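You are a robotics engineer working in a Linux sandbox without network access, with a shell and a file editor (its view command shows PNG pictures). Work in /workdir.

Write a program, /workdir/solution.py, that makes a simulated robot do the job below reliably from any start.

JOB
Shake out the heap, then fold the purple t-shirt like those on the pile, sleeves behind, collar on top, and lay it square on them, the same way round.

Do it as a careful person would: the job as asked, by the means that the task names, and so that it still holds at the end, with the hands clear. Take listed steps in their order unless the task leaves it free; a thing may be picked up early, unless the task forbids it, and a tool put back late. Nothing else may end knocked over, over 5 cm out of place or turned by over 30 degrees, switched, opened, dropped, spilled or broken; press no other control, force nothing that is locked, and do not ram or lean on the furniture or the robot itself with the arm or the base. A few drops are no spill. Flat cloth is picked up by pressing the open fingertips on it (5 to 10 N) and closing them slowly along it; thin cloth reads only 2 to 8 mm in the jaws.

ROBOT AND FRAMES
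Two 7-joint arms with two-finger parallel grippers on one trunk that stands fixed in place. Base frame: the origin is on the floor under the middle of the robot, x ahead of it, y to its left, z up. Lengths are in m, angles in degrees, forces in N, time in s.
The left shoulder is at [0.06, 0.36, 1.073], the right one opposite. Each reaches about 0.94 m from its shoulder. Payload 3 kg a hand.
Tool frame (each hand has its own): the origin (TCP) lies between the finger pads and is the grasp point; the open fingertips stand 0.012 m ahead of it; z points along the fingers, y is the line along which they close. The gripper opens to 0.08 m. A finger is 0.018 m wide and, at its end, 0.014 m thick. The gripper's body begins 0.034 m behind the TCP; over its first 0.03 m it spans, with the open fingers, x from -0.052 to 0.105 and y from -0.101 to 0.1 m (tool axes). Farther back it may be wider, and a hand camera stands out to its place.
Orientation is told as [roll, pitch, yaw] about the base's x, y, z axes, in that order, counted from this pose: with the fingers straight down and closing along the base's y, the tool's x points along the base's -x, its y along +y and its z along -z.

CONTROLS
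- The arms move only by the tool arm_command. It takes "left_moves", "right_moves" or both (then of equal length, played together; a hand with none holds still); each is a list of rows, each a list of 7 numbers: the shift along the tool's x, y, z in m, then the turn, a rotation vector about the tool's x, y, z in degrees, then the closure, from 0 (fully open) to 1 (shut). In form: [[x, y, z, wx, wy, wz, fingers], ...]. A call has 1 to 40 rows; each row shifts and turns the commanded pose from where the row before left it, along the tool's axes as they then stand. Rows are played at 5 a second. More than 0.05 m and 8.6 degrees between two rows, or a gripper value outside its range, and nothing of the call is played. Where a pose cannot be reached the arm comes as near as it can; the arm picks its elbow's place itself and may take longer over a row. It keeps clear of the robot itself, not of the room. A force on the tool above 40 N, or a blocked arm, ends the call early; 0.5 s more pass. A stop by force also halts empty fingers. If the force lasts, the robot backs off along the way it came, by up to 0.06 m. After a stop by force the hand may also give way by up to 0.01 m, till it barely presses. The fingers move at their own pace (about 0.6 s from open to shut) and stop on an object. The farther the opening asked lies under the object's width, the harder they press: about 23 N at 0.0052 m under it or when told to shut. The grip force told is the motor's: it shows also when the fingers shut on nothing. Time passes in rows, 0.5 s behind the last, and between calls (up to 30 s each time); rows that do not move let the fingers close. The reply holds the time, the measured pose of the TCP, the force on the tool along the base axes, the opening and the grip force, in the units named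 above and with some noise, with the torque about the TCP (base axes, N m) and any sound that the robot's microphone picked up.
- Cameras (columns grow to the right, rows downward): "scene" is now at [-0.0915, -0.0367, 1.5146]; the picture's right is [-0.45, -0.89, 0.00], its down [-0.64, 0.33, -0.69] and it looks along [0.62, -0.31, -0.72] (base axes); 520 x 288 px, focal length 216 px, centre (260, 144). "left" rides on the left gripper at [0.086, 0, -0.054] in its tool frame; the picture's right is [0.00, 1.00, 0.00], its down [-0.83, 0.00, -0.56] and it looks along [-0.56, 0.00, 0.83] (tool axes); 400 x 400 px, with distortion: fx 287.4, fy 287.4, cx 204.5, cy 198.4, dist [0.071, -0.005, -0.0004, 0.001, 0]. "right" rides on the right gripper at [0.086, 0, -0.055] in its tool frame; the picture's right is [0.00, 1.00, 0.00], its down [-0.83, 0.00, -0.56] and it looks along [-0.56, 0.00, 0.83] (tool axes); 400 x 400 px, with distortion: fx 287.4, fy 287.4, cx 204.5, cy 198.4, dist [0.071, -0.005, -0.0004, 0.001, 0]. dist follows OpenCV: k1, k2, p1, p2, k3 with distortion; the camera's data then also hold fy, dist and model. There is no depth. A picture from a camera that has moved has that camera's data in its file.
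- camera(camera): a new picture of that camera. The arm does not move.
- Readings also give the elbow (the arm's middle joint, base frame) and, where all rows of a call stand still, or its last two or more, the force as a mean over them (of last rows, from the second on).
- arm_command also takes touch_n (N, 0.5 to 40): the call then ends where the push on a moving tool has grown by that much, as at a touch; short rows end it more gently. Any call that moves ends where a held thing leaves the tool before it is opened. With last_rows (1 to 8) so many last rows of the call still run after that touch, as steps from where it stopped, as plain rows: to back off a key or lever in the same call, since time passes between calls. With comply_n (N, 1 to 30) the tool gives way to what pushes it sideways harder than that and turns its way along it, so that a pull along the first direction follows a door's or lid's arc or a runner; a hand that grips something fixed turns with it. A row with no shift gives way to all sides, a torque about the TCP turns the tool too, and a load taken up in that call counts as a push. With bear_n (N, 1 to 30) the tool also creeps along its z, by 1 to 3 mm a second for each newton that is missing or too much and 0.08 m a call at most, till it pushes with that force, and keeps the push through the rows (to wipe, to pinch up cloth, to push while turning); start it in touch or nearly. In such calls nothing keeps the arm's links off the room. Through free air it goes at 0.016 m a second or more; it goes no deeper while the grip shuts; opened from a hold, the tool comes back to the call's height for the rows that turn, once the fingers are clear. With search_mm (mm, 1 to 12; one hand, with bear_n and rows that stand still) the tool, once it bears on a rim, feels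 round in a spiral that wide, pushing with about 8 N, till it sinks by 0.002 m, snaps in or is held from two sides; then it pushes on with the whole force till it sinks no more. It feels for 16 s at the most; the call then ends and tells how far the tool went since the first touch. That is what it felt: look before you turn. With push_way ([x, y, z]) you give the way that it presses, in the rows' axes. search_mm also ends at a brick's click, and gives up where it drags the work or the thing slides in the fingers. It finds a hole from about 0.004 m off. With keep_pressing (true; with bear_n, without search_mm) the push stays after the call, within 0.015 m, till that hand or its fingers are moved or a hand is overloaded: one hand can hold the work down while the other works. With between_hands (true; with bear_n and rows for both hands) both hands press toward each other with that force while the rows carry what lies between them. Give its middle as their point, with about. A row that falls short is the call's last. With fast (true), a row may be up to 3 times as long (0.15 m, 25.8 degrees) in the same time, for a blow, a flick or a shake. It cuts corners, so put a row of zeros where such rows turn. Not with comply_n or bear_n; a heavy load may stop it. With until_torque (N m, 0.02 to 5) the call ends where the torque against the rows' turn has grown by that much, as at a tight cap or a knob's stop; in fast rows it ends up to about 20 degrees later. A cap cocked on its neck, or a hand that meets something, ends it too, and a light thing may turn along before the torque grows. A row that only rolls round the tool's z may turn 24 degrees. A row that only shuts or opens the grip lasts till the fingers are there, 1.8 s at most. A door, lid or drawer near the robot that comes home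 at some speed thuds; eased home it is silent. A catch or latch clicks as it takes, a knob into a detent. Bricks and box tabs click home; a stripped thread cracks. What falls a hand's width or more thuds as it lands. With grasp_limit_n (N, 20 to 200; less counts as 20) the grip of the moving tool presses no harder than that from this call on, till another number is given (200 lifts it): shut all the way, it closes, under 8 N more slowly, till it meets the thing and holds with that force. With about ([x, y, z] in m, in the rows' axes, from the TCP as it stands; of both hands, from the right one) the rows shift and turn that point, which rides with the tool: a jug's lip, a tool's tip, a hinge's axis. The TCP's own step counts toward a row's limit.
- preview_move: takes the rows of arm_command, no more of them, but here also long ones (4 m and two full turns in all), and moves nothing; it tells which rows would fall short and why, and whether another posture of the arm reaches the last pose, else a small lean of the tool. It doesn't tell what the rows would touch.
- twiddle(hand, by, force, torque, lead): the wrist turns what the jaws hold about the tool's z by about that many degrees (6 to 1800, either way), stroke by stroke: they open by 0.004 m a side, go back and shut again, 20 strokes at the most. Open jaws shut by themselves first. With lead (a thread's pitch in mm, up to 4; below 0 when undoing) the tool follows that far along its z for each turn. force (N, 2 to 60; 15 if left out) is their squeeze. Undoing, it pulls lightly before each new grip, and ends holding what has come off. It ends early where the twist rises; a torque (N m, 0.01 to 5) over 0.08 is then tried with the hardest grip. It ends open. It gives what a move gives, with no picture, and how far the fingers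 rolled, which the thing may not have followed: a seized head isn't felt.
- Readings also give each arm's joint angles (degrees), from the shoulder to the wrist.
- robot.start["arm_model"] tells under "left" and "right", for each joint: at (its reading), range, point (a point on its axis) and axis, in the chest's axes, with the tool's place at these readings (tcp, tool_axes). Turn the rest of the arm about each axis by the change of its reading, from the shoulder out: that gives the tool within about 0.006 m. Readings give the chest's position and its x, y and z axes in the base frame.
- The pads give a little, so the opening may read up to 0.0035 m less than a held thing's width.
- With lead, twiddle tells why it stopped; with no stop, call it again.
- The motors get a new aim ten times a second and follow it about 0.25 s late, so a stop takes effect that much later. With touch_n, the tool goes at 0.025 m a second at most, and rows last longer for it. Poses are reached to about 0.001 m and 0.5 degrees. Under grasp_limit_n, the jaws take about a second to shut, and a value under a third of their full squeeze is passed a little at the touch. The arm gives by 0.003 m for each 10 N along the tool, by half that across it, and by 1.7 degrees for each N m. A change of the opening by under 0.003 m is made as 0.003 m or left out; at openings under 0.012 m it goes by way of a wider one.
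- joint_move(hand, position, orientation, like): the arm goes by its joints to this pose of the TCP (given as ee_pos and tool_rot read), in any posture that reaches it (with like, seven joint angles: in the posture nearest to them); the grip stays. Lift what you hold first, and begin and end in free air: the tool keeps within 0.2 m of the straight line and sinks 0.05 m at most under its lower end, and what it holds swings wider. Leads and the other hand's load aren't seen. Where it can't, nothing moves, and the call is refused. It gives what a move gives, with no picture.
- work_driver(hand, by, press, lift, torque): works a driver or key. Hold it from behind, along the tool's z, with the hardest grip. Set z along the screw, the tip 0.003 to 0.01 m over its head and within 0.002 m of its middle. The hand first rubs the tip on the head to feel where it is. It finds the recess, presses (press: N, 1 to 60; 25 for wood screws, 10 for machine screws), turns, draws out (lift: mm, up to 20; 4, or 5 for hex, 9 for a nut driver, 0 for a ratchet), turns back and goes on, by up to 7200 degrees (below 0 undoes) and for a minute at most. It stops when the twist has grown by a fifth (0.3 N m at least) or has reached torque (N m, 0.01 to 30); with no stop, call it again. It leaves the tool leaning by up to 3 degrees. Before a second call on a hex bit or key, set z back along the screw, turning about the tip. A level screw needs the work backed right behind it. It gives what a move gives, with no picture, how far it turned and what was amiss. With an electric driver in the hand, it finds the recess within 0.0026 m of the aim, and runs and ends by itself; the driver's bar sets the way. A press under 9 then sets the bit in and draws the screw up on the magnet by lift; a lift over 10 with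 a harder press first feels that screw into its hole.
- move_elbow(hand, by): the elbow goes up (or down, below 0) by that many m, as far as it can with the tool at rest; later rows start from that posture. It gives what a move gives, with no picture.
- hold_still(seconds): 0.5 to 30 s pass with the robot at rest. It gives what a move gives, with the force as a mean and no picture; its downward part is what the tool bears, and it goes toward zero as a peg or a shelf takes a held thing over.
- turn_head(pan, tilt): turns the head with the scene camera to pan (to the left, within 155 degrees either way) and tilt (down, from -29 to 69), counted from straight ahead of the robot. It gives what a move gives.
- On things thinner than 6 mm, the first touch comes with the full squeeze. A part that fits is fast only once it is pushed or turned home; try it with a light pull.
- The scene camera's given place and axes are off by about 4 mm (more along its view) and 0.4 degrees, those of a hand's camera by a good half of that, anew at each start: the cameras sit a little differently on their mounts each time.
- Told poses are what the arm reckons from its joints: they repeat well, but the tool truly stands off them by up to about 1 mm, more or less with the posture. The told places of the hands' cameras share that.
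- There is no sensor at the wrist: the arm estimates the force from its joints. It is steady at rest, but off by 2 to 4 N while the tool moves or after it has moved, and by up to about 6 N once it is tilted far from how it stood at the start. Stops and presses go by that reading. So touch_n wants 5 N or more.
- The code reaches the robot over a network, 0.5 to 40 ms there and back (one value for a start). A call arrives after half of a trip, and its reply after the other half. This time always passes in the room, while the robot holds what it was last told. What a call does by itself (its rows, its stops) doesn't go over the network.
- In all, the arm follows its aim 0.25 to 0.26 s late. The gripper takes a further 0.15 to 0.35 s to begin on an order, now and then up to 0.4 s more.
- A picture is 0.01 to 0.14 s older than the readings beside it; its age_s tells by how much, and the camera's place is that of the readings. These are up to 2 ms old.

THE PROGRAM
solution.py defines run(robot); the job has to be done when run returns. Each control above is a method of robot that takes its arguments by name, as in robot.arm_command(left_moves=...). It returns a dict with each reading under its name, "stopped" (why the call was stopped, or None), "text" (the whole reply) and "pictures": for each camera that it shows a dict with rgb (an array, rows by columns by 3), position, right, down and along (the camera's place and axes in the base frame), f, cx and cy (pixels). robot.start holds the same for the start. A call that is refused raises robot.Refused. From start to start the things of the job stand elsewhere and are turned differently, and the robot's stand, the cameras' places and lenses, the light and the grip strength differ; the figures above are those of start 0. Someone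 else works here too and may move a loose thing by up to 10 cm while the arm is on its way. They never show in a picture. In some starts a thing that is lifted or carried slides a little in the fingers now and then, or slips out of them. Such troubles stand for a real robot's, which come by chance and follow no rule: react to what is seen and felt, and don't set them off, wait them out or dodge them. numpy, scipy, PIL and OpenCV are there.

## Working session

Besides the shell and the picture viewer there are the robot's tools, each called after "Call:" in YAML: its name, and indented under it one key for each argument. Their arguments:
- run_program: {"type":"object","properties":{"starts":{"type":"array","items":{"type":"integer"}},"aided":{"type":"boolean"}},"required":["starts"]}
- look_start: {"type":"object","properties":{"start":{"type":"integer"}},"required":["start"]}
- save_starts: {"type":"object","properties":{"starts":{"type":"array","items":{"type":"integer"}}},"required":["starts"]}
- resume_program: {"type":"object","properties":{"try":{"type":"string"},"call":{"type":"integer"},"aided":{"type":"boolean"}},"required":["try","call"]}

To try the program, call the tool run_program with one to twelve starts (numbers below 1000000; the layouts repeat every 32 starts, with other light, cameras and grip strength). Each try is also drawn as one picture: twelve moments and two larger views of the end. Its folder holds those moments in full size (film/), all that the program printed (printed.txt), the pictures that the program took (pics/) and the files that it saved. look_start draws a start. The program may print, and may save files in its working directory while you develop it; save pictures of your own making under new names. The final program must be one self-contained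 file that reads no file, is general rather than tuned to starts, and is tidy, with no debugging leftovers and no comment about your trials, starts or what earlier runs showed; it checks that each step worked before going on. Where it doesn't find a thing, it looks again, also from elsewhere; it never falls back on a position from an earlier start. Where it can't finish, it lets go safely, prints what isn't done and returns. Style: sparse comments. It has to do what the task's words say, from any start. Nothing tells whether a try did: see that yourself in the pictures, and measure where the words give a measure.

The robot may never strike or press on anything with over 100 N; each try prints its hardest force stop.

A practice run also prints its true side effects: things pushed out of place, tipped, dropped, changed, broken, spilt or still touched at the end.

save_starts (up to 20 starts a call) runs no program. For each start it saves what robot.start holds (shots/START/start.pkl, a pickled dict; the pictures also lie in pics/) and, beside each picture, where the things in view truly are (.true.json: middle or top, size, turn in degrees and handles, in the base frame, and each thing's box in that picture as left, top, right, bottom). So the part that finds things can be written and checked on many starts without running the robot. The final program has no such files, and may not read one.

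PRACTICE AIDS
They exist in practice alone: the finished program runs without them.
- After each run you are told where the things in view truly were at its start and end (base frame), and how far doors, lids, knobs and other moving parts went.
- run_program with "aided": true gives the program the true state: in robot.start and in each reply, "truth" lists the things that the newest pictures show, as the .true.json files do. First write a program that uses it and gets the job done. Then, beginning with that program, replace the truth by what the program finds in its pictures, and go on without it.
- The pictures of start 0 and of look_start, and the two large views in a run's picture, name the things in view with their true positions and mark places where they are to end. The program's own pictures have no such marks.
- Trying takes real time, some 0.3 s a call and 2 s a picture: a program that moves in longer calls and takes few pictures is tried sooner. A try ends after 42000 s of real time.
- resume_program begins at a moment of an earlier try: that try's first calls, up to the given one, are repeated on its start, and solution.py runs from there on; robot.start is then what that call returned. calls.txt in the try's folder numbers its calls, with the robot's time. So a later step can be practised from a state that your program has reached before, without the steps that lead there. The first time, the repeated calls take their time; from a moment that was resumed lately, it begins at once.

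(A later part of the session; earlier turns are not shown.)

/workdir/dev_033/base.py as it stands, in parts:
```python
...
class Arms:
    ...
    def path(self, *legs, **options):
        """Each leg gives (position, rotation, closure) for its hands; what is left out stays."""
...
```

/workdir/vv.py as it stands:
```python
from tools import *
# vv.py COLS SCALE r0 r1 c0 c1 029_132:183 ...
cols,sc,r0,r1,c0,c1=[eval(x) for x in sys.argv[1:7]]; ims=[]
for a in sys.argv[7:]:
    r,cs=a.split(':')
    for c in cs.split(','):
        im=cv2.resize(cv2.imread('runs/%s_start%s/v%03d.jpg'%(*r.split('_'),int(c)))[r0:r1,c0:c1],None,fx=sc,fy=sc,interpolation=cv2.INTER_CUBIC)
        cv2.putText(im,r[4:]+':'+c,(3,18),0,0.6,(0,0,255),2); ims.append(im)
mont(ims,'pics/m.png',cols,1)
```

View /workdir/pics/m.png

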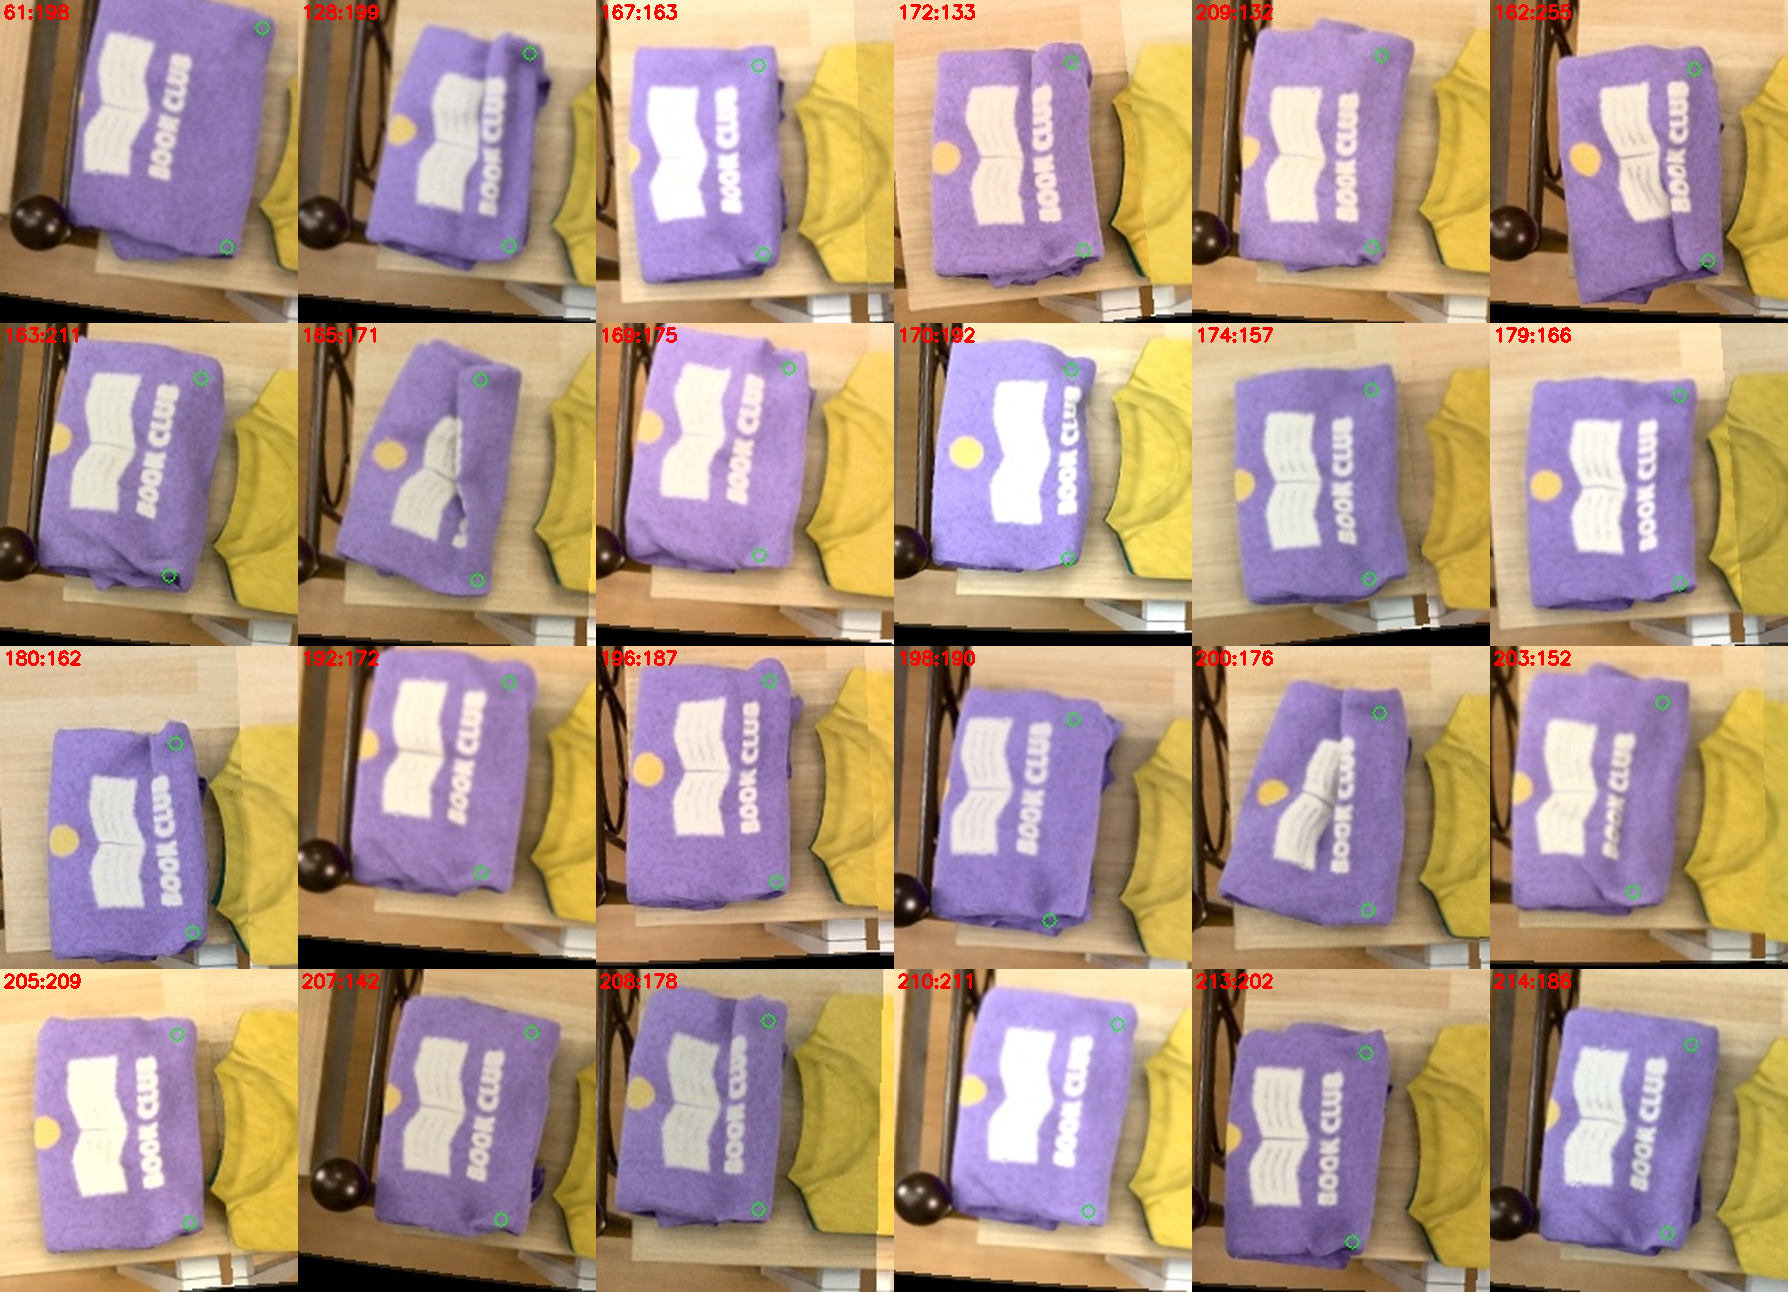

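```bash
cd /workdir && cat > t22.py <<'E'
import glob,re,os
for run in sorted(glob.glob('runs/02[6-9]_start*')+glob.glob('runs/03[23]_start*')):
    if not os.path.exists(run+'/trace.txt'): continue
    L=open(run+'/trace.txt').read().split('\n')
    top=float([l for l in L if l.startswith('# survey')][0].split()[2])
    for i,l in enumerate(L):
        if l.startswith('# roll'):
            a=[x.split() for x in L[:i] if x.startswith(('    l ','    r '))][-2:]; b=[x.split() for x in L[i:] if x.startswith(('    l ','    r '))][:2]
            box=[x for x in L[:i] if x.startswith('# box')][-1].split()[-1]; c=[x for x in L[:i] if 'look<view<overview' in x][-1].split()[0]
            print(run[5:8]+'_'+run[14:]+':'+c,l[7:24],box,'w',[x[6] for x in a],[x[6] for x in b],'F',[x[4] for x in b],'h',['%.3f'%(eval(x[1])[2]-top) for x in b],'<<<' if run[14:] in('61','128','172','167','209') else '')
E
python3 t22.py; python3 vv.py 6 1.7 185 375 130 305 $(python3 t22.py | grep '<<<' | cut -d' ' -f1) $(python3 t22.py | grep -v '<<<' | cut -d' ' -f1 | tail -19)
```

```text
026_46:183 0.2214 0.37 [0.3159,0.2197] w ['0.0042', '0.0022'] ['0.0042', '0.0022'] F ['[-0.6,0.4,-2.2]', '[-1.3,0.2,0.9]'] h ['0.088', '0.073'] 
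026_61:198 0.2207 0.37 [0.3238,0.2182] w ['0.0036', '0.0046'] ['0.0034', '0.0042'] F ['[1.1,2.7,2.9]', '[-1.8,0.8,-1.3]'] h ['0.084', '0.072'] <<<
027_84:196 -0.0282 [0.292,0.188] w ['0.08', '0.08'] ['0.0399', '0.0399'] F ['[-0.7,-0.6,1.5]', '[-0.9,1.4,1.5]'] h ['0.034', '0.033'] 
027_87:186 -0.0279 [0.2728,0.1878] w ['0.0801', '0.0801'] ['0.04', '0.04'] F ['[0.6,0.4,5.9]', '[-0.5,-3,4.3]'] h ['0.034', '0.033'] 
028_101:256 -0.054 0.3518 [[- [0.2774,0.1925] w ['0.004', '0.0022'] ['0.0036', '0.0022'] F ['[1.3,2.4,-1.5]', '[-0.4,-1.1,-2.2]'] h ['0.095', '0.074'] 
028_106:279 -0.0539 0.3508 [[ [0.2882,0.2006] w ['0.0031', '0.0023'] ['0.003', '0.0023'] F ['[5.3,0.5,-0.4]', '[-0.5,0.7,0.8]'] h ['0.090', '0.074'] 
028_121:183 -0.0741 0.3533 [[ [0.281,0.1945] w ['0.0042', '0.0033'] ['0.0042', '0.0032'] F ['[-0.9,-0.1,0.4]', '[-1.8,2,0.2]'] h ['0.073', '0.073'] 
029_128:199 -0.0474 0.3427 [[ [0.2824,0.1878] w ['0.0086', '0.0039'] ['0.0074', '0.0035'] F ['[3.7,0.9,-0.1]', '[-2.1,1.4,0.8]'] h ['0.095', '0.076'] <<<
029_134:194 -0.038 0.339 [[-0 [0.286,0.19] w ['0.0061', '0.0023'] ['0.0049', '0.0023'] F ['[1.4,2.1,-1.1]', '[0.4,-1.6,0.3]'] h ['0.092', '0.076'] 
029_139:198 -0.0643 0.3492 [[ [0.2788,0.1847] w ['0.0056', '0.004'] ['0.0054', '0.0036'] F ['[1.2,-1.3,-0.9]', '[0.8,0.4,-0.3]'] h ['0.074', '0.073'] 
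029_141:166 -0.06 0.347 [[-0. [0.29,0.192] w ['0.0048', '0.002'] ['0.0043', '0.0019'] F ['[1.1,0.8,0.3]', '[-1.5,2.8,2.4]'] h ['0.072', '0.076'] 
029_146:289 -0.048 0.333 [[-0 [0.2927,0.1803] w ['0.002', '0.0023'] ['0.002', '0.0023'] F ['[-0.2,-0.3,0]', '[-2.2,1.5,-1.3]'] h ['0.074', '0.075'] 
029_149:353 -0.0627 0.3468 [[ [0.288,0.196] w ['0.004', '0.0019'] ['0.0038', '0.0019'] F ['[1.4,0.3,-1.6]', '[-1.9,0.8,1.4]'] h ['0.073', '0.076'] 
029_152:185 -0.0633 0.3484 [[ [0.2876,0.1979] w ['0.0047', '0.0014'] ['0.0043', '0.0014'] F ['[0.6,0.5,1.5]', '[-0.3,0.6,-1.1]'] h ['0.073', '0.075'] 
032_161:138 -0.058 0.348 [[-0 [0.2758,0.199] w ['0.0075', '0.0047'] ['0.0044', '0.0044'] F ['[2.6,0.6,0]', '[-2.6,2.2,0.6]'] h ['0.091', '0.076'] 
032_162:255 -0.0373 0.3377 [[ [0.3,0.1891] w ['0.0034', '0.0048'] ['0.0032', '0.0046'] F ['[1.4,0.8,1.3]', '[-2.8,3.3,2.2]'] h ['0.075', '0.075'] 
032_163:211 -0.0589 0.3483 [[ [0.2954,0.1988] w ['0.0051', '0.0027'] ['0.0049', '0.0027'] F ['[1.5,1.9,1.1]', '[-2,1.2,0]'] h ['0.076', '0.075'] 
032_165:171 -0.068 0.3409 [[- [0.2831,0.1884] w ['0.0064', '0.0042'] ['0.0042', '0.0042'] F ['[-0.4,0.3,0.9]', '[-0.4,0.8,1.1]'] h ['0.075', '0.077'] 
032_167:163 -0.055 0.3491 [[- [0.277,0.1812] w ['0.0078', '0.0087'] ['0.0075', '0.0048'] F ['[3.4,1.4,0]', '[-4.2,1.2,1.6]'] h ['0.087', '0.072'] <<<
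032_169:175 -0.0626 0.3491 [[ [0.2809,0.2022] w ['0.0042', '0.0081'] ['0.0042', '0.0042'] F ['[1.2,0.8,1.3]', '[-1.7,1.4,0.9]'] h ['0.074', '0.076'] 
032_170:192 -0.052 0.346 [[-0 [0.2786,0.1977] w ['0.0074', '0.004'] ['0.0071', '0.0037'] F ['[0,1.9,-0.2]', '[-1.8,1.4,2.7]'] h ['0.090', '0.077'] 
032_172:133 -0.0476 0.3486 [[ [0.2798,0.1977] w ['0.0068', '0.0036'] ['0.0065', '0.0035'] F ['[-0.6,-0.2,-0.6]', '[-2.1,1.1,0.5]'] h ['0.077', '0.076'] <<<
032_174:157 -0.0586 0.3429 [[ [0.277,0.1943] w ['0.006', '0.006'] ['0.0047', '0.005'] F ['[4.2,1,0]', '[-5,2.1,0.8]'] h ['0.075', '0.074'] 
032_179:166 -0.046 0.35 [[-0. [0.274,0.198] w ['0.0043', '0.0035'] ['0.0042', '0.0035'] F ['[1.9,2,-2.2]', '[-1.2,1.2,0.7]'] h ['0.098', '0.076'] 
032_180:162 -0.0315 0.3289 [[ [0.2803,0.1862] w ['0.0069', '0.0066'] ['0.0066', '0.0043'] F ['[1.8,-1,1.5]', '[-0.9,0.8,0.4]'] h ['0.075', '0.076'] 
033_192:172 -0.0627 0.3453 [[ [0.2852,0.1994] w ['0.0051', '0.0035'] ['0.0047', '0.0035'] F ['[3.7,0.6,0.3]', '[-1,0.8,2.3]'] h ['0.084', '0.076'] 
033_196:187 -0.052 0.337 [[-0 [0.3003,0.1982] w ['0.0075', '0.0032'] ['0.0072', '0.0032'] F ['[0.2,1.2,-0.8]', '[-1.2,1.8,-0.6]'] h ['0.088', '0.072'] 
033_198:190 -0.0841 0.3453 [[ [0.2844,0.2075] w ['0.0018', '0.005'] ['0.0018', '0.0043'] F ['[2.6,-0.5,-2]', '[-2.4,1.3,0.6]'] h ['0.075', '0.075'] 
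033_200:176 -0.0649 0.346 [[- [0.2833,0.2081] w ['0.0055', '0.0082'] ['0.0048', '0.0048'] F ['[2.1,2.7,-1.1]', '[-1.9,1.1,2.1]'] h ['0.092', '0.076'] 
033_203:152 -0.0652 0.3457 [[ [0.2961,0.1986] w ['0.006', '0.006'] ['0.006', '0.0053'] F ['[1.9,1.3,1.1]', '[-1.7,0.4,2.2]'] h ['0.073', '0.077'] 
033_205:209 -0.0476 0.3461 [[ [0.2739,0.192] w ['0.0043', '0.0035'] ['0.0043', '0.0035'] F ['[0,0.4,0]', '[0.3,3.9,1.7]'] h ['0.074', '0.077'] 
033_207:142 -0.0669 0.3459 [[ [0.2768,0.1972] w ['0.0043', '0.0065'] ['0.0043', '0.0057'] F ['[1.6,0.6,-3.7]', '[-2.5,1.5,-0.2]'] h ['0.074', '0.073'] 
033_208:178 -0.047 0.3425 [[- [0.2823,0.1861] w ['0.0076', '0.0084'] ['0.0072', '0.004'] F ['[1.9,0,-0.1]', '[-2.1,1.5,2.5]'] h ['0.074', '0.076'] 
033_209:132 -0.064 0.342 [[-0 [0.2972,0.1845] w ['0.0081', '0.0067'] ['0.0072', '0.0046'] F ['[4.4,-0.6,0.8]', '[-0.4,5,-0.8]'] h ['0.075', '0.073'] <<<
033_210:211 -0.0514 0.3465 [[ [0.2789,0.2] w ['0.0046', '0.0038'] ['0.0045', '0.0036'] F ['[1.8,1.8,-0.8]', '[-2.4,2.5,0.1]'] h ['0.089', '0.074'] 
033_213:202 -0.0565 0.3436 [[ [0.2843,0.186] w ['0.0088', '0.0039'] ['0.0052', '0.0039'] F ['[3.2,1.9,0.1]', '[-6.1,0.7,1.9]'] h ['0.072', '0.072'] 
033_214:186 -0.0618 0.3457 [[ [0.2823,0.1957] w ['0.0065', '0.0076'] ['0.0062', '0.007'] F ['[2.3,0.3,0.8]', '[-2.9,-1.8,1.3]'] h ['0.076', '0.074'] 
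```

View /workdir/pics/m.png

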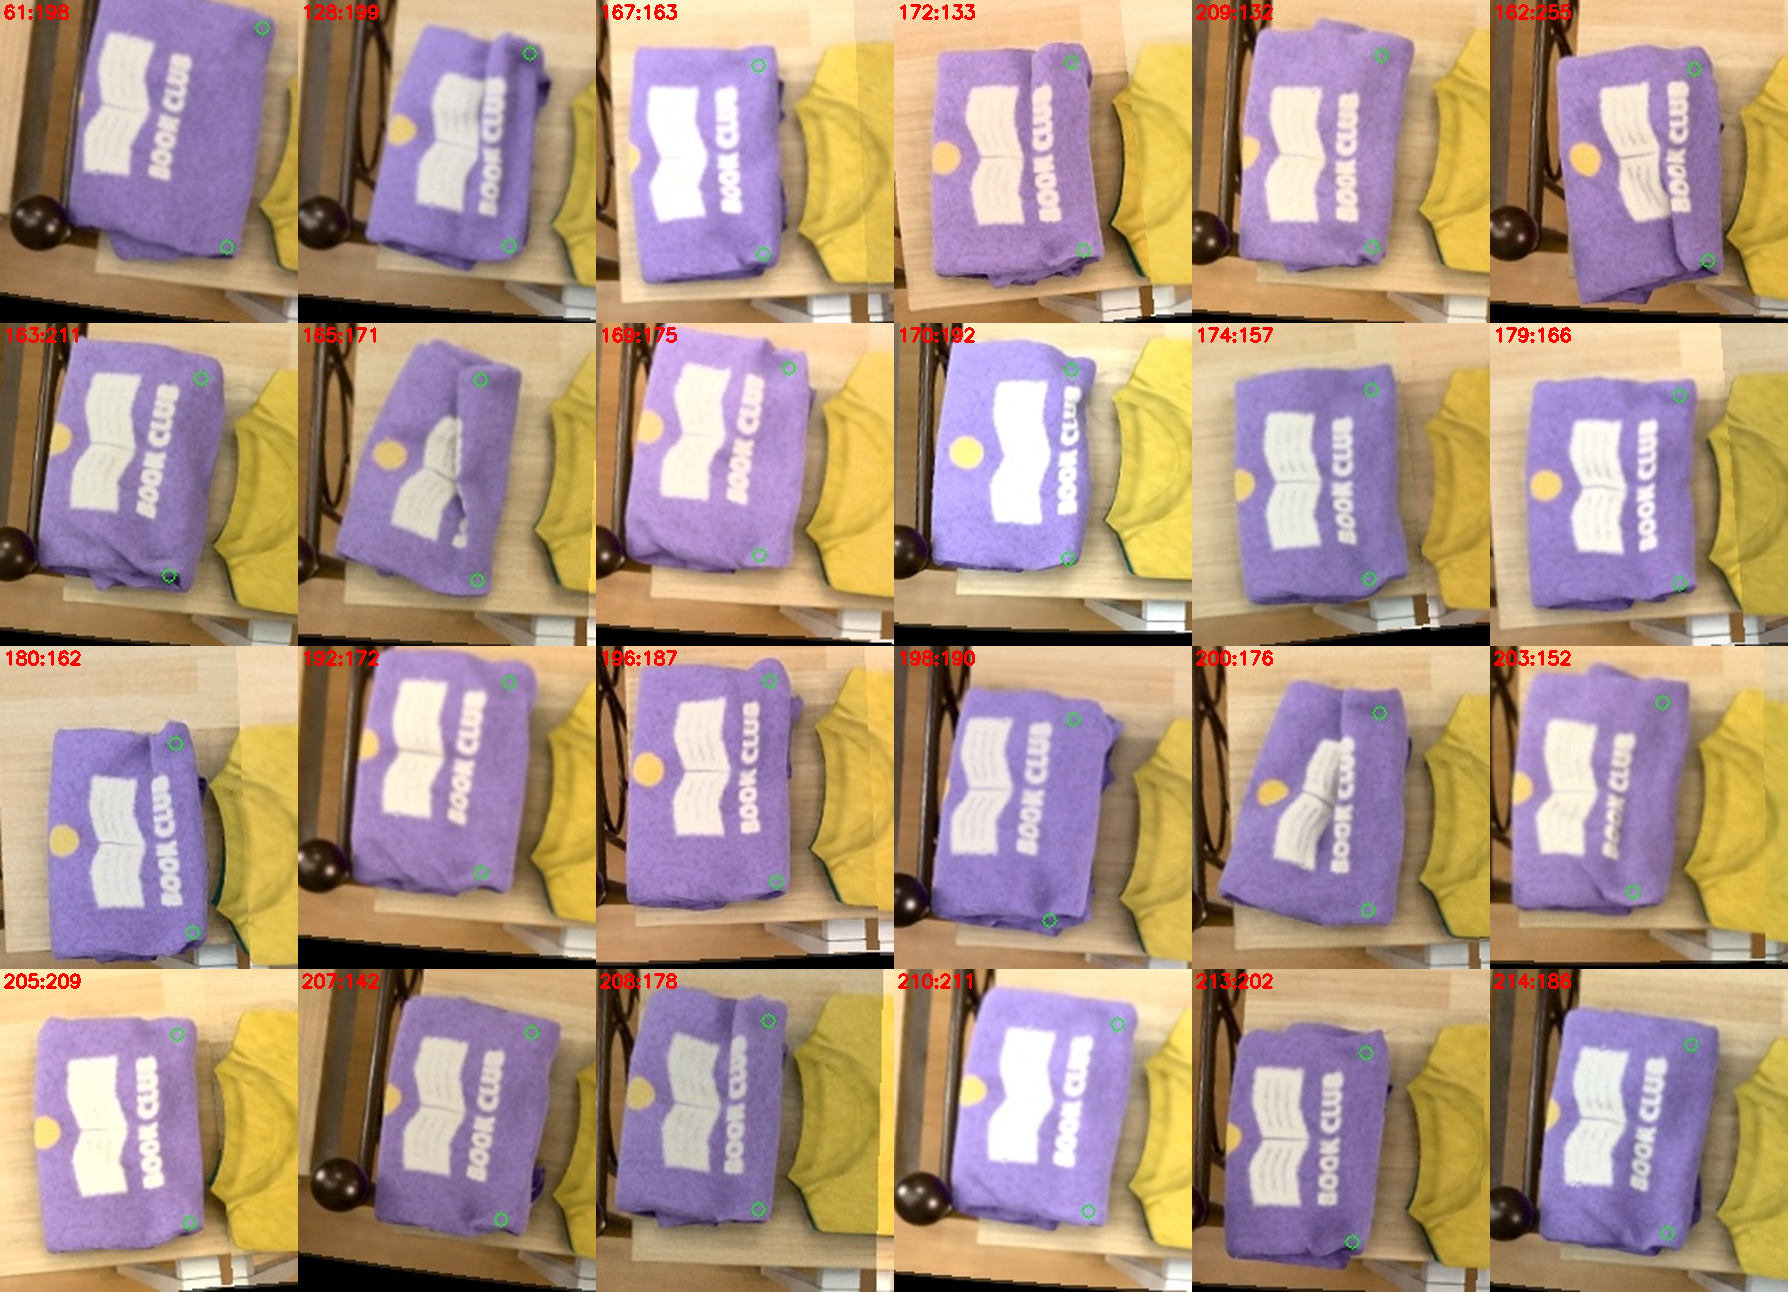

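```bash
cd /workdir && for d in 026 027 028 029 032 033; do echo $d $(awk '/def push\(/,/def drag/' dev_$d/job.py | md5sum) $(awk '/def fetch_pile/,/def return_pile/' dev_$d/job.py | md5sum) $(md5sum < dev_$d/pile.py) $(awk '/def play/,/def raise_elbows/' dev_$d/base.py | md5sum); done; diff <(awk '/def push\(/,/def drag/' dev_026/job.py) <(awk '/def push\(/,/def drag/' dev_033/job.py); cat dev/x3.py dev/x4.py dev/x5.py dev/x7.py; for r in runs/02[4-9]_start* runs/03[23]_start*; do [ -f $r/trace.txt ] && echo $r $(grep -c "push<fetch_pile" $r/trace.txt) $(grep "push<" $r/trace.txt | grep -c limit) $(grep -c "push<" $r/trace.txt); done | awk '{k=substr($1,6,3); a[k]+=$2; b[k]+=$3; c[k]+=$4} END{for(k in a) print k,a[k],b[k],c[k]}' | sort
```

```text
026 cfa5d03e5d076e8e8f4555a1e8acd0c7 - 9a4701188d4c66647182a0bd29b9bef3 - 59620ca1b1e9489c43ce7312f9efd72f - 7137833f8bb4494ab3c26ca641a33dc5 -
027 cfa5d03e5d076e8e8f4555a1e8acd0c7 - 9a4701188d4c66647182a0bd29b9bef3 - 59620ca1b1e9489c43ce7312f9efd72f - 7137833f8bb4494ab3c26ca641a33dc5 -
028 cfa5d03e5d076e8e8f4555a1e8acd0c7 - 9a4701188d4c66647182a0bd29b9bef3 - 59620ca1b1e9489c43ce7312f9efd72f - 7137833f8bb4494ab3c26ca641a33dc5 -
029 cfa5d03e5d076e8e8f4555a1e8acd0c7 - 9a4701188d4c66647182a0bd29b9bef3 - 013c021c415b584af1f8f83aefd13032 - 7137833f8bb4494ab3c26ca641a33dc5 -
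032 cfa5d03e5d076e8e8f4555a1e8acd0c7 - 9a4701188d4c66647182a0bd29b9bef3 - 013c021c415b584af1f8f83aefd13032 - 7137833f8bb4494ab3c26ca641a33dc5 -
033 cfa5d03e5d076e8e8f4555a1e8acd0c7 - 9a4701188d4c66647182a0bd29b9bef3 - 013c021c415b584af1f8f83aefd13032 - 7137833f8bb4494ab3c26ca641a33dc5 -


def run(robot):
    global TT
    import re
    job = Job(robot)
    job.survey()
    H = job.table.heading + 5
    for swing in (35, 65):
        job.overview(swing=swing)
        pl = job.spot(0.03, job.hem_line + 0.015, 0.07); pr = pl + at(0.235 * way(H), 0)
        job.move(left=(pl + [0, 0.09, 0.1], aim(-45)), right=job.pose("right", pr + [0, -0.09, 0.1], 40, 12))
        for lh, lt in ((-58, 0), (-58, 12), (-70, 12), (-70, 18)):
            out = []
            for rh, rt in ((0, 12), (28, 12), (50, 18), (75, 18)):
                G = {"left": (pl, aim(H + lh, lt)), "right": (pr, lean("right", pr, aim(H + rh, rt), REACH + 0.012))}
                rows = {h + "_moves": [[*map(float, job.rot(h).T @ (p + [-0.03 * (h == "left"), 0, 0] - job.pos(h))), *map(float, Rot.from_matrix(job.rot(h).T @ R).as_rotvec(degrees=True)), 0.45]]
                        + [[*map(float, R.T @ [0.01 * (h == "left"), 0, 0]), 0, 0, 0, 0.45]] * 10 for h, (p, R) in G.items()}
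                t = robot.preview_move(**rows)["text"]; m = re.search(r"rows? (\d+)", t)
                out.append((int(m[1]) - 4 if m else 9, "meet" in t))
            dbg("preview", swing, lh, lt, job.lack(at(pl, job.top + TIP), G["left"][1]), out)
    job.move(left=job.rest("left"))
    for TT in (0, 0, 7, 7):
        dbg("case", TT)
        try:
            job.see_pile(job.drag(np.array([0.57, -0.68])))
            job.push([(0, 0.16, 0)], TT)
        except (Trouble, robot.Refused) as e:
            print(TT, e)
            job.move(right=(job.pos("right") + [-0.02, 0, 0.1],))
        job.see_pile(Frame([0.68, -0.68], job.pile.heading))


def setup(robot):
    job = Job(robot)
    job.top, job.table = 0.7487, Frame([0.4569, 0.1022], -2.5)
    job.home = Frame([0.6746, -0.6748], 9.7)
    job.pile = Frame([0.6941, -0.829], 3.4)
    job.hem_line = max(0.035, job.table.local([0.7, 0.12])[1])
    measure = job.measure
    job.measure = lambda sheet, expected, tol: measure(sheet, expected, 0.2)
    return job


def run(robot):
    job = setup(robot)
    def back():
        shirt, inner, printed, error = job.inspect(Frame([0.749, 0.0771], -0.1))
        job.fold_side(shirt, inner)
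        job.fold_across()
        job.double_back(); job.stack()
        job.judge()
    job.persist(back, 1)
    if job.stacked: job.persist(job.tidy, 1)


def run(robot):
    job = Job(robot)
    job.survey()
    job.park_pile()
    job.pick_up()
    job.path(dict(right=(job.pos("right") + UP * 0.4,)), dict(right=job.pose("right", job.spot(0.42, 0.085 + job.hem_line, 0.42), 20)),
             dict(right=job.pose("right", job.spot(0.42, 0.085 + job.hem_line, 0.14), 20), speed=0.2))
    job.release("right")
    dbg("parked", job.table.local(job.pile.origin), job.hem_line)
    fence = 0.18 + job.hem_line - 0.035
    goal = Frame(job.table.place([0.14, fence + 0.2]), job.table.heading + 85)
    try:
        job.fetch_pile(goal, fence - 0.01)
    except Trouble as e:
        print(e)
    dbg("goal", goal, job.pile)
    print("fetched", job.state["time"], pile_miss(job.pile.origin, job.pile.heading, goal))
    job.return_pile()
    print("back", job.state["time"], pile_miss(job.pile.origin, job.pile.heading, job.home))


def setup(robot):
    job = Job(robot)
    job.top, job.table = 0.7487, Frame([0.4569, 0.1022], -2.5)
    job.home = Frame([0.6746, -0.6748], 9.7)
    job.pile = Frame([0.6941, -0.829], 3.4)
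    job.hem_line = max(0.035, job.table.local([0.7, 0.12])[1])
    measure = job.measure
    job.measure = lambda sheet, expected, tol: measure(sheet, expected, 0.2)
    return job


def run(robot):
    job = setup(robot)
    def back():
        shirt, inner, printed, error = job.inspect(Frame([0.749, 0.0771], -0.1))
        job.fold_side(shirt, inner)
        job.fold_across()
        job.double_back(); job.stack()
        job.judge()
    job.persist(back, 1)
    if job.stacked: job.persist(job.tidy, 1)

def find_print(sheet, heading):
    box, size = fit_box(sheet.outline(cloth(sheet)), heading)
    return Frame(box.place([0, size[1] / 2 - 0.05]), box.heading)
024 15 2 61
025 2 0 10
026 6 1 35
027 4 0 36
028 8 1 44
029 22 0 131
032 28 4 143
033 35 6 139
```

```bash
cd /workdir && for s in 203 205 213 207 192; do echo == $s; awk '/^# judge/{f=1} f' runs/033_start$s/trace.txt | grep -A3 "^# plan\|^# pile" | grep "^# plan\|^# pile\|^    r" | cut -c1-110 | grep -v "^    r.*,1\.1"; done; awk '/^[0-9]/{c=$1} c>=140 && c<=152' runs/033_start214/trace.txt | grep -v "^    l" | cut -c1-330
```

```text
== 203
# pile Frame([0.561,-0.231],86.2) [0.3671,0.2889]
# plan 0.6083 [[270,0.2272,-300],[270,0.3034,-37.33]]
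    r [0.747,-0.1508,0.7572] [-0,-7,-64] F [-0.4,0,1.9] w 0.0801 0.0 e [0.28,-0.12,1.09] q [-120,-80,117,78,67
# pile Frame([0.7115,-0.3557],20.5) [0.3633,0.2897]
# plan 0.3365 [[270,0.0283,89.63],[270,0.2867,-56.76]]
    r [0.6175,-0.2273,0.8789] [-0,-7,-67] F [-1.3,-0.4,1.8] w 0.0801 0.0 e [0.23,-0.28,1.34] q [34,21,-20,123,
# pile Frame([0.7251,-0.3778],25.3) [0.362,0.2876]
# plan 0.3196 [[270,0.115,-99.11],[270,0.1748,-41.54]]
    r [0.7582,-0.3032,0.8781] [-0,-7,-76] F [1.5,-0.9,3] w 0.0801 0.1 e [0.32,-0.28,1.26] q [24,41,-22,91,9,50
# pile Frame([0.7662,-0.4866],16.4) [0.3628,0.2868]
# plan 0.1899 [[270,0.0632,-115.9],[270,0.1109,-21.23]]
    r [0.7965,-0.364,0.8778] [-0,-7,-81] F [0.4,-0.6,1.8] w 0.0801 0.1 e [0.34,-0.3,1.23] q [17,48,-22,79,11,5
# pile Frame([0.784,-0.5489],11.8) [0.3626,0.2857]
# plan 0.1181 [[270,0.0662,-147.5],[270,0.0438,108]]
# pile Frame([0.7918,-0.6119],5.4) [0.3624,0.2856]
# plan 0.0441 [[270,0.0461,25.99]]
    r [0.7662,-0.4808,0.8783] [0,-7,-84] F [-0.1,0.5,2] w 0.0801 0.1 e [0.33,-0.36,1.25] q [4,42,-16,87,5,50,7
# pile Frame([0.8033,-0.6585],9.4) [0.362,0.2863]
# plan 0.0113 []
    r [0.451,-0.2613,1.088] [0,0,-0] F [1,-0.5,2.3] w 0.0801 0.0 e [-0.01,-0.35,1.39] q [4,-26,10,142,5,64,10]
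== 205
# pile Frame([0.5822,-0.2283],87.3) [0.3624,0.2825]
# plan 0.5578 [[180,0.078,-244.7],[270,0.3941,-165.2]]
    r [0.7176,-0.1219,0.8936] [0,7,68] F [-1,0.5,-0.6] w 0.08 0.1 e [0.34,-0.35,1.23] q [-10,49,42,83,-39,67,-
# pile Frame([0.5786,-0.3022],74.2) [0.3623,0.2834]
# plan 0.4783 [[270,0.098,-279.7],[270,0.2914,-149.8]]
    r [0.607,-0.1496,0.8931] [0,-7,-43] F [-0.5,2.8,0.6] w 0.08 0.0 e [0.24,-0.31,1.34] q [12,20,10,121,-16,37
# pile Frame([0.6483,-0.3553],43.4) [0.3753,0.2802]
# plan 0.3516 [[270,0.2849,-128.8],[0,0.0162,-217.3]]
# pile Frame([0.7665,-0.6108],3.9) [0.3685,0.2806]
# plan 0.0172 [[0,0.017,-10.99]]
# pile Frame([0.7804,-0.6099],3.9) [0.3688,0.2799]
# plan 0.0036 []
== 213
# pile Frame([0.5721,-0.2375],91.7) [0.3604,0.2834]
# plan 0.6204 [[180,0.173,-178.4],[270,0.3591,-176]]
    r [0.7039,-0.2414,0.8944] [-0,7,61] F [-0.9,1.2,-1.4] w 0.0801 0.0 e [0.26,-0.18,1.25] q [-124,-48,125,97,
# pile Frame([0.5435,-0.4073],65.3) [0.3591,0.2847]
# plan 0.438 [[270,0.0675,-300],[270,0.2822,-167.7]]
    r [0.5474,-0.241,0.8949] [0,-7,-45] F [-2.4,-1.7,-1.3] w 0.0801 0.0 e [0.19,-0.35,1.37] q [-12,9,26,139,-1
# pile Frame([0.6004,-0.4497],45.7) [0.352,0.2828]
# plan 0.3472 [[270,0.2768,-174.9]]
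    r [0.7524,-0.4983,0.7708] [-0,-7,-85] F [-1.4,1,-1.8] w 0.0801 0.1 e [0.35,-0.44,1.21] q [-19,52,10,87,-22
# pile Frame([0.6951,-0.6679],3.0) [0.3553,0.2807]
# plan 0.0424 [[270,0.0337,-153.5]]
    r [0.7631,-0.5197,0.8945] [0,-7,-92] F [-0.1,-0.8,-0.7] w 0.0801 0.0 e [0.33,-0.39,1.26] q [-3,41,-11,85,0
# pile Frame([0.6951,-0.7015],-0.9) [0.3553,0.2797]
# plan 0.0056 []
== 207
# pile Frame([0.5472,-0.3064],80.2) [0.3726,0.2854]
# plan 0.5252 [[180,0.1032,-260],[270,0.3541,-127.6]]
    r [0.699,-0.2631,0.8931] [0,7,53] F [-0.7,-1.9,-2] w 0.0799 0.0 e [0.27,-0.17,1.25] q [-124,-49,123,98,40,
# pile Frame([0.5182,-0.4212],62.1) [0.3718,0.285]
# plan 0.4074 [[270,0.0661,-290.1],[270,0.2657,-130]]
    r [0.5252,-0.2535,0.894] [0,-7,-47] F [-1.1,-0.5,-0.9] w 0.0799 0.0 e [0.17,-0.35,1.38] q [-18,6,30,144,-1
# pile Frame([0.5683,-0.4601],43.6) [0.3683,0.2844]
# plan 0.3209 [[270,0.2676,-131.8]]
    r [0.6949,-0.5017,0.7711] [0,-7,-78] F [-0.3,-3.7,-1.4] w 0.0799 0.1 e [0.32,-0.47,1.24] q [-28,44,16,103,
# pile Frame([0.6782,-0.6689],13.5) [0.3708,0.2842]
# plan 0.0372 [[270,0.0286,-181.1]]
    r [0.7288,-0.5078,0.8918] [0,-7,-82] F [0.3,-1.9,-2.8] w 0.0799 0.0 e [0.3,-0.39,1.29] q [-5,34,-7,97,-4,4
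# pile Frame([0.6824,-0.6981],8.3) [0.3695,0.2836]
# plan 0.0016 []
== 192
# pile Frame([0.5654,-0.2766],85.6) [0.375,0.2918]
# plan 0.665 [[180,0.0998,-245.1],[270,0.133,-229.8],[270,0.3405,-101.6]]
    r [0.7095,-0.2086,0.8882] [0,7,61] F [0.9,0.4,0.1] w 0.08 0.1 e [0.27,-0.18,1.25] q [-126,-48,130,93,34,61
# pile Frame([0.5512,-0.3902],73.3) [0.3743,0.2937]
# plan 0.5479 [[270,0.1909,-300],[270,0.2718,-73.93]]
    r [0.7387,-0.3354,0.7674] [-0,-7,-74] F [1.2,-0.2,0.3] w 0.08 0.1 e [0.35,-0.37,1.22] q [-5,48,8,95,-22,38
# pile Frame([0.6773,-0.514],19.8) [0.3734,0.2919]
# plan 0.3162 [[270,0.0141,-286.4],[270,0.2642,-75.22]]
    r [0.7372,-0.3292,0.8868] [0,-7,-74] F [1,-0.9,-1] w 0.08 0.1 e [0.31,-0.37,1.29] q [-5,34,10,98,-17,48,89
# pile Frame([0.6823,-0.5269],16.4) [0.374,0.2927]
# plan 0.2973 [[270,0.2625,-81.07]]
# pile Frame([0.7149,-0.7556],3.1) [0.3694,0.2918]
# plan 0.0464 [[270,0.0342,-208.2]]
# pile Frame([0.7152,-0.7893],-1.9) [0.3674,0.2924]
# plan 0.0104 []
    r [0.4378,-0.3127,1.096] [-0,0,-0] F [0.9,0.3,0.2] w 0.08 0.1 e [-0.04,-0.27,1.37] q [-26,-35,29,144,17,68
140 255.3 stack<fold<persist 02:49:40 
    r [0.5054,-0.3758,1.19] [0,8,-4] F [-1.7,-0.4,-0.3] w 0.0799 0.1 e [0.06,-0.32,1.4] q [-30,-17,24,117,7,87,-4]
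# expect Frame([0.6479,-0.8343],-0.9)
141 257.0 search<see_pile<fetch_pile 02:49:42 
    r [0.5876,-0.7873,1.121] [0,13,-39] F [-3.5,0.1,0.2] w 0.0799 0.1 e [0.25,-0.53,1.28] q [-44,36,9,57,-5,100,2]
142 257.0 look<search<see_pile ['right']
# pile Frame([0.6496,-0.8352],-0.5) [0.3476,0.2765]
143 259.0 drag<fetch_pile<stack 02:49:44 
    r [0.6537,-0.7841,0.8032] [0,0,-36] F [-0.1,-1.9,1] w 0.0799 0.0 e [0.29,-0.55,1.2] q [-42,52,8,80,-9,49,5]
144 260.8 drag<fetch_pile<stack 02:49:46 stopped in row 7 (right hand): the force on the tool changed by as much as was asked; the commanded pose now lies on the row's line, as far along as the tool got
    r [0.6537,-0.7844,0.7923] [0,0,-36] F [0.2,-0.8,0.2] w 0.0799 0.0 e [0.29,-0.55,1.2] q [-42,54,8,79,-9,48,5]
145 267.1 drag<fetch_pile<stack 02:50:01 
    r [0.52,-0.5129,0.7886] [0,-0,-36] F [0.5,-7.4,14.2] w 0.0799 0.1 e [0.24,-0.44,1.33] q [-28,23,8,139,-10,18,24]
146 268.6 drag<fetch_pile<stack 02:50:04 
    r [0.5191,-0.5108,0.8433] [0,0,-36] F [-2.4,-0.1,-0.3] w 0.0799 0.1 e [0.2,-0.42,1.36] q [-30,14,11,141,-6,26,22]
# expect Frame([0.5148,-0.5609],-0.5)
147 269.9 search<see_pile<drag 02:50:05 
    r [0.462,-0.5383,1.121] [-0,15,-24] F [-2.3,-1.2,0.1] w 0.0799 0.1 e [0.08,-0.36,1.4] q [-33,-11,8,122,1,85,-1]
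148 269.9 look<search<see_pile ['right']
# pile Frame([0.5124,-0.5624],-0.8) [0.3452,0.276]
149 275.0 push<fetch_pile<stack 02:50:12 stopped in row 23 (right hand): the force on the tool passed its limit at 40 N (the readings are from after the stop); the commanded pose is now the measured one
    r [0.4211,-0.6765,0.7631] [1,-7,18] F [-1.6,-1.3,1.1] w 0.0799 0.1 e [0.25,-0.47,1.32] q [-27,27,-10,138,41,16,-93]
    ! stops so far: 1, the hardest at 40 N
150 276.2 push<fetch_pile<stack 02:50:13 
    r [0.408,-0.6856,0.8832] [1,-7,18] F [-3.1,-1.3,1] w 0.0799 0.1 e [0.16,-0.43,1.38] q [-19,7,-24,143,19,29,-77]
    ! stops so far: 1, the hardest at 40 N
# expect Frame([0.6574,-0.5107],40.0)
151 278.0 search<see_pile<push 02:50:14 
    r [0.6029,-0.4968,1.121] [0,16,-14] F [-2.4,-0.3,1.3] w 0.0799 0.0 e [0.2,-0.38,1.37] q [-2,11,-14,95,2,90,-1]
    ! stops so far: 1, the hardest at 40 N
152 278.0 look<search<see_pile ['right']
# pile Frame([0.5836,-0.5483],21.4) [0.3495,0.2778]
```

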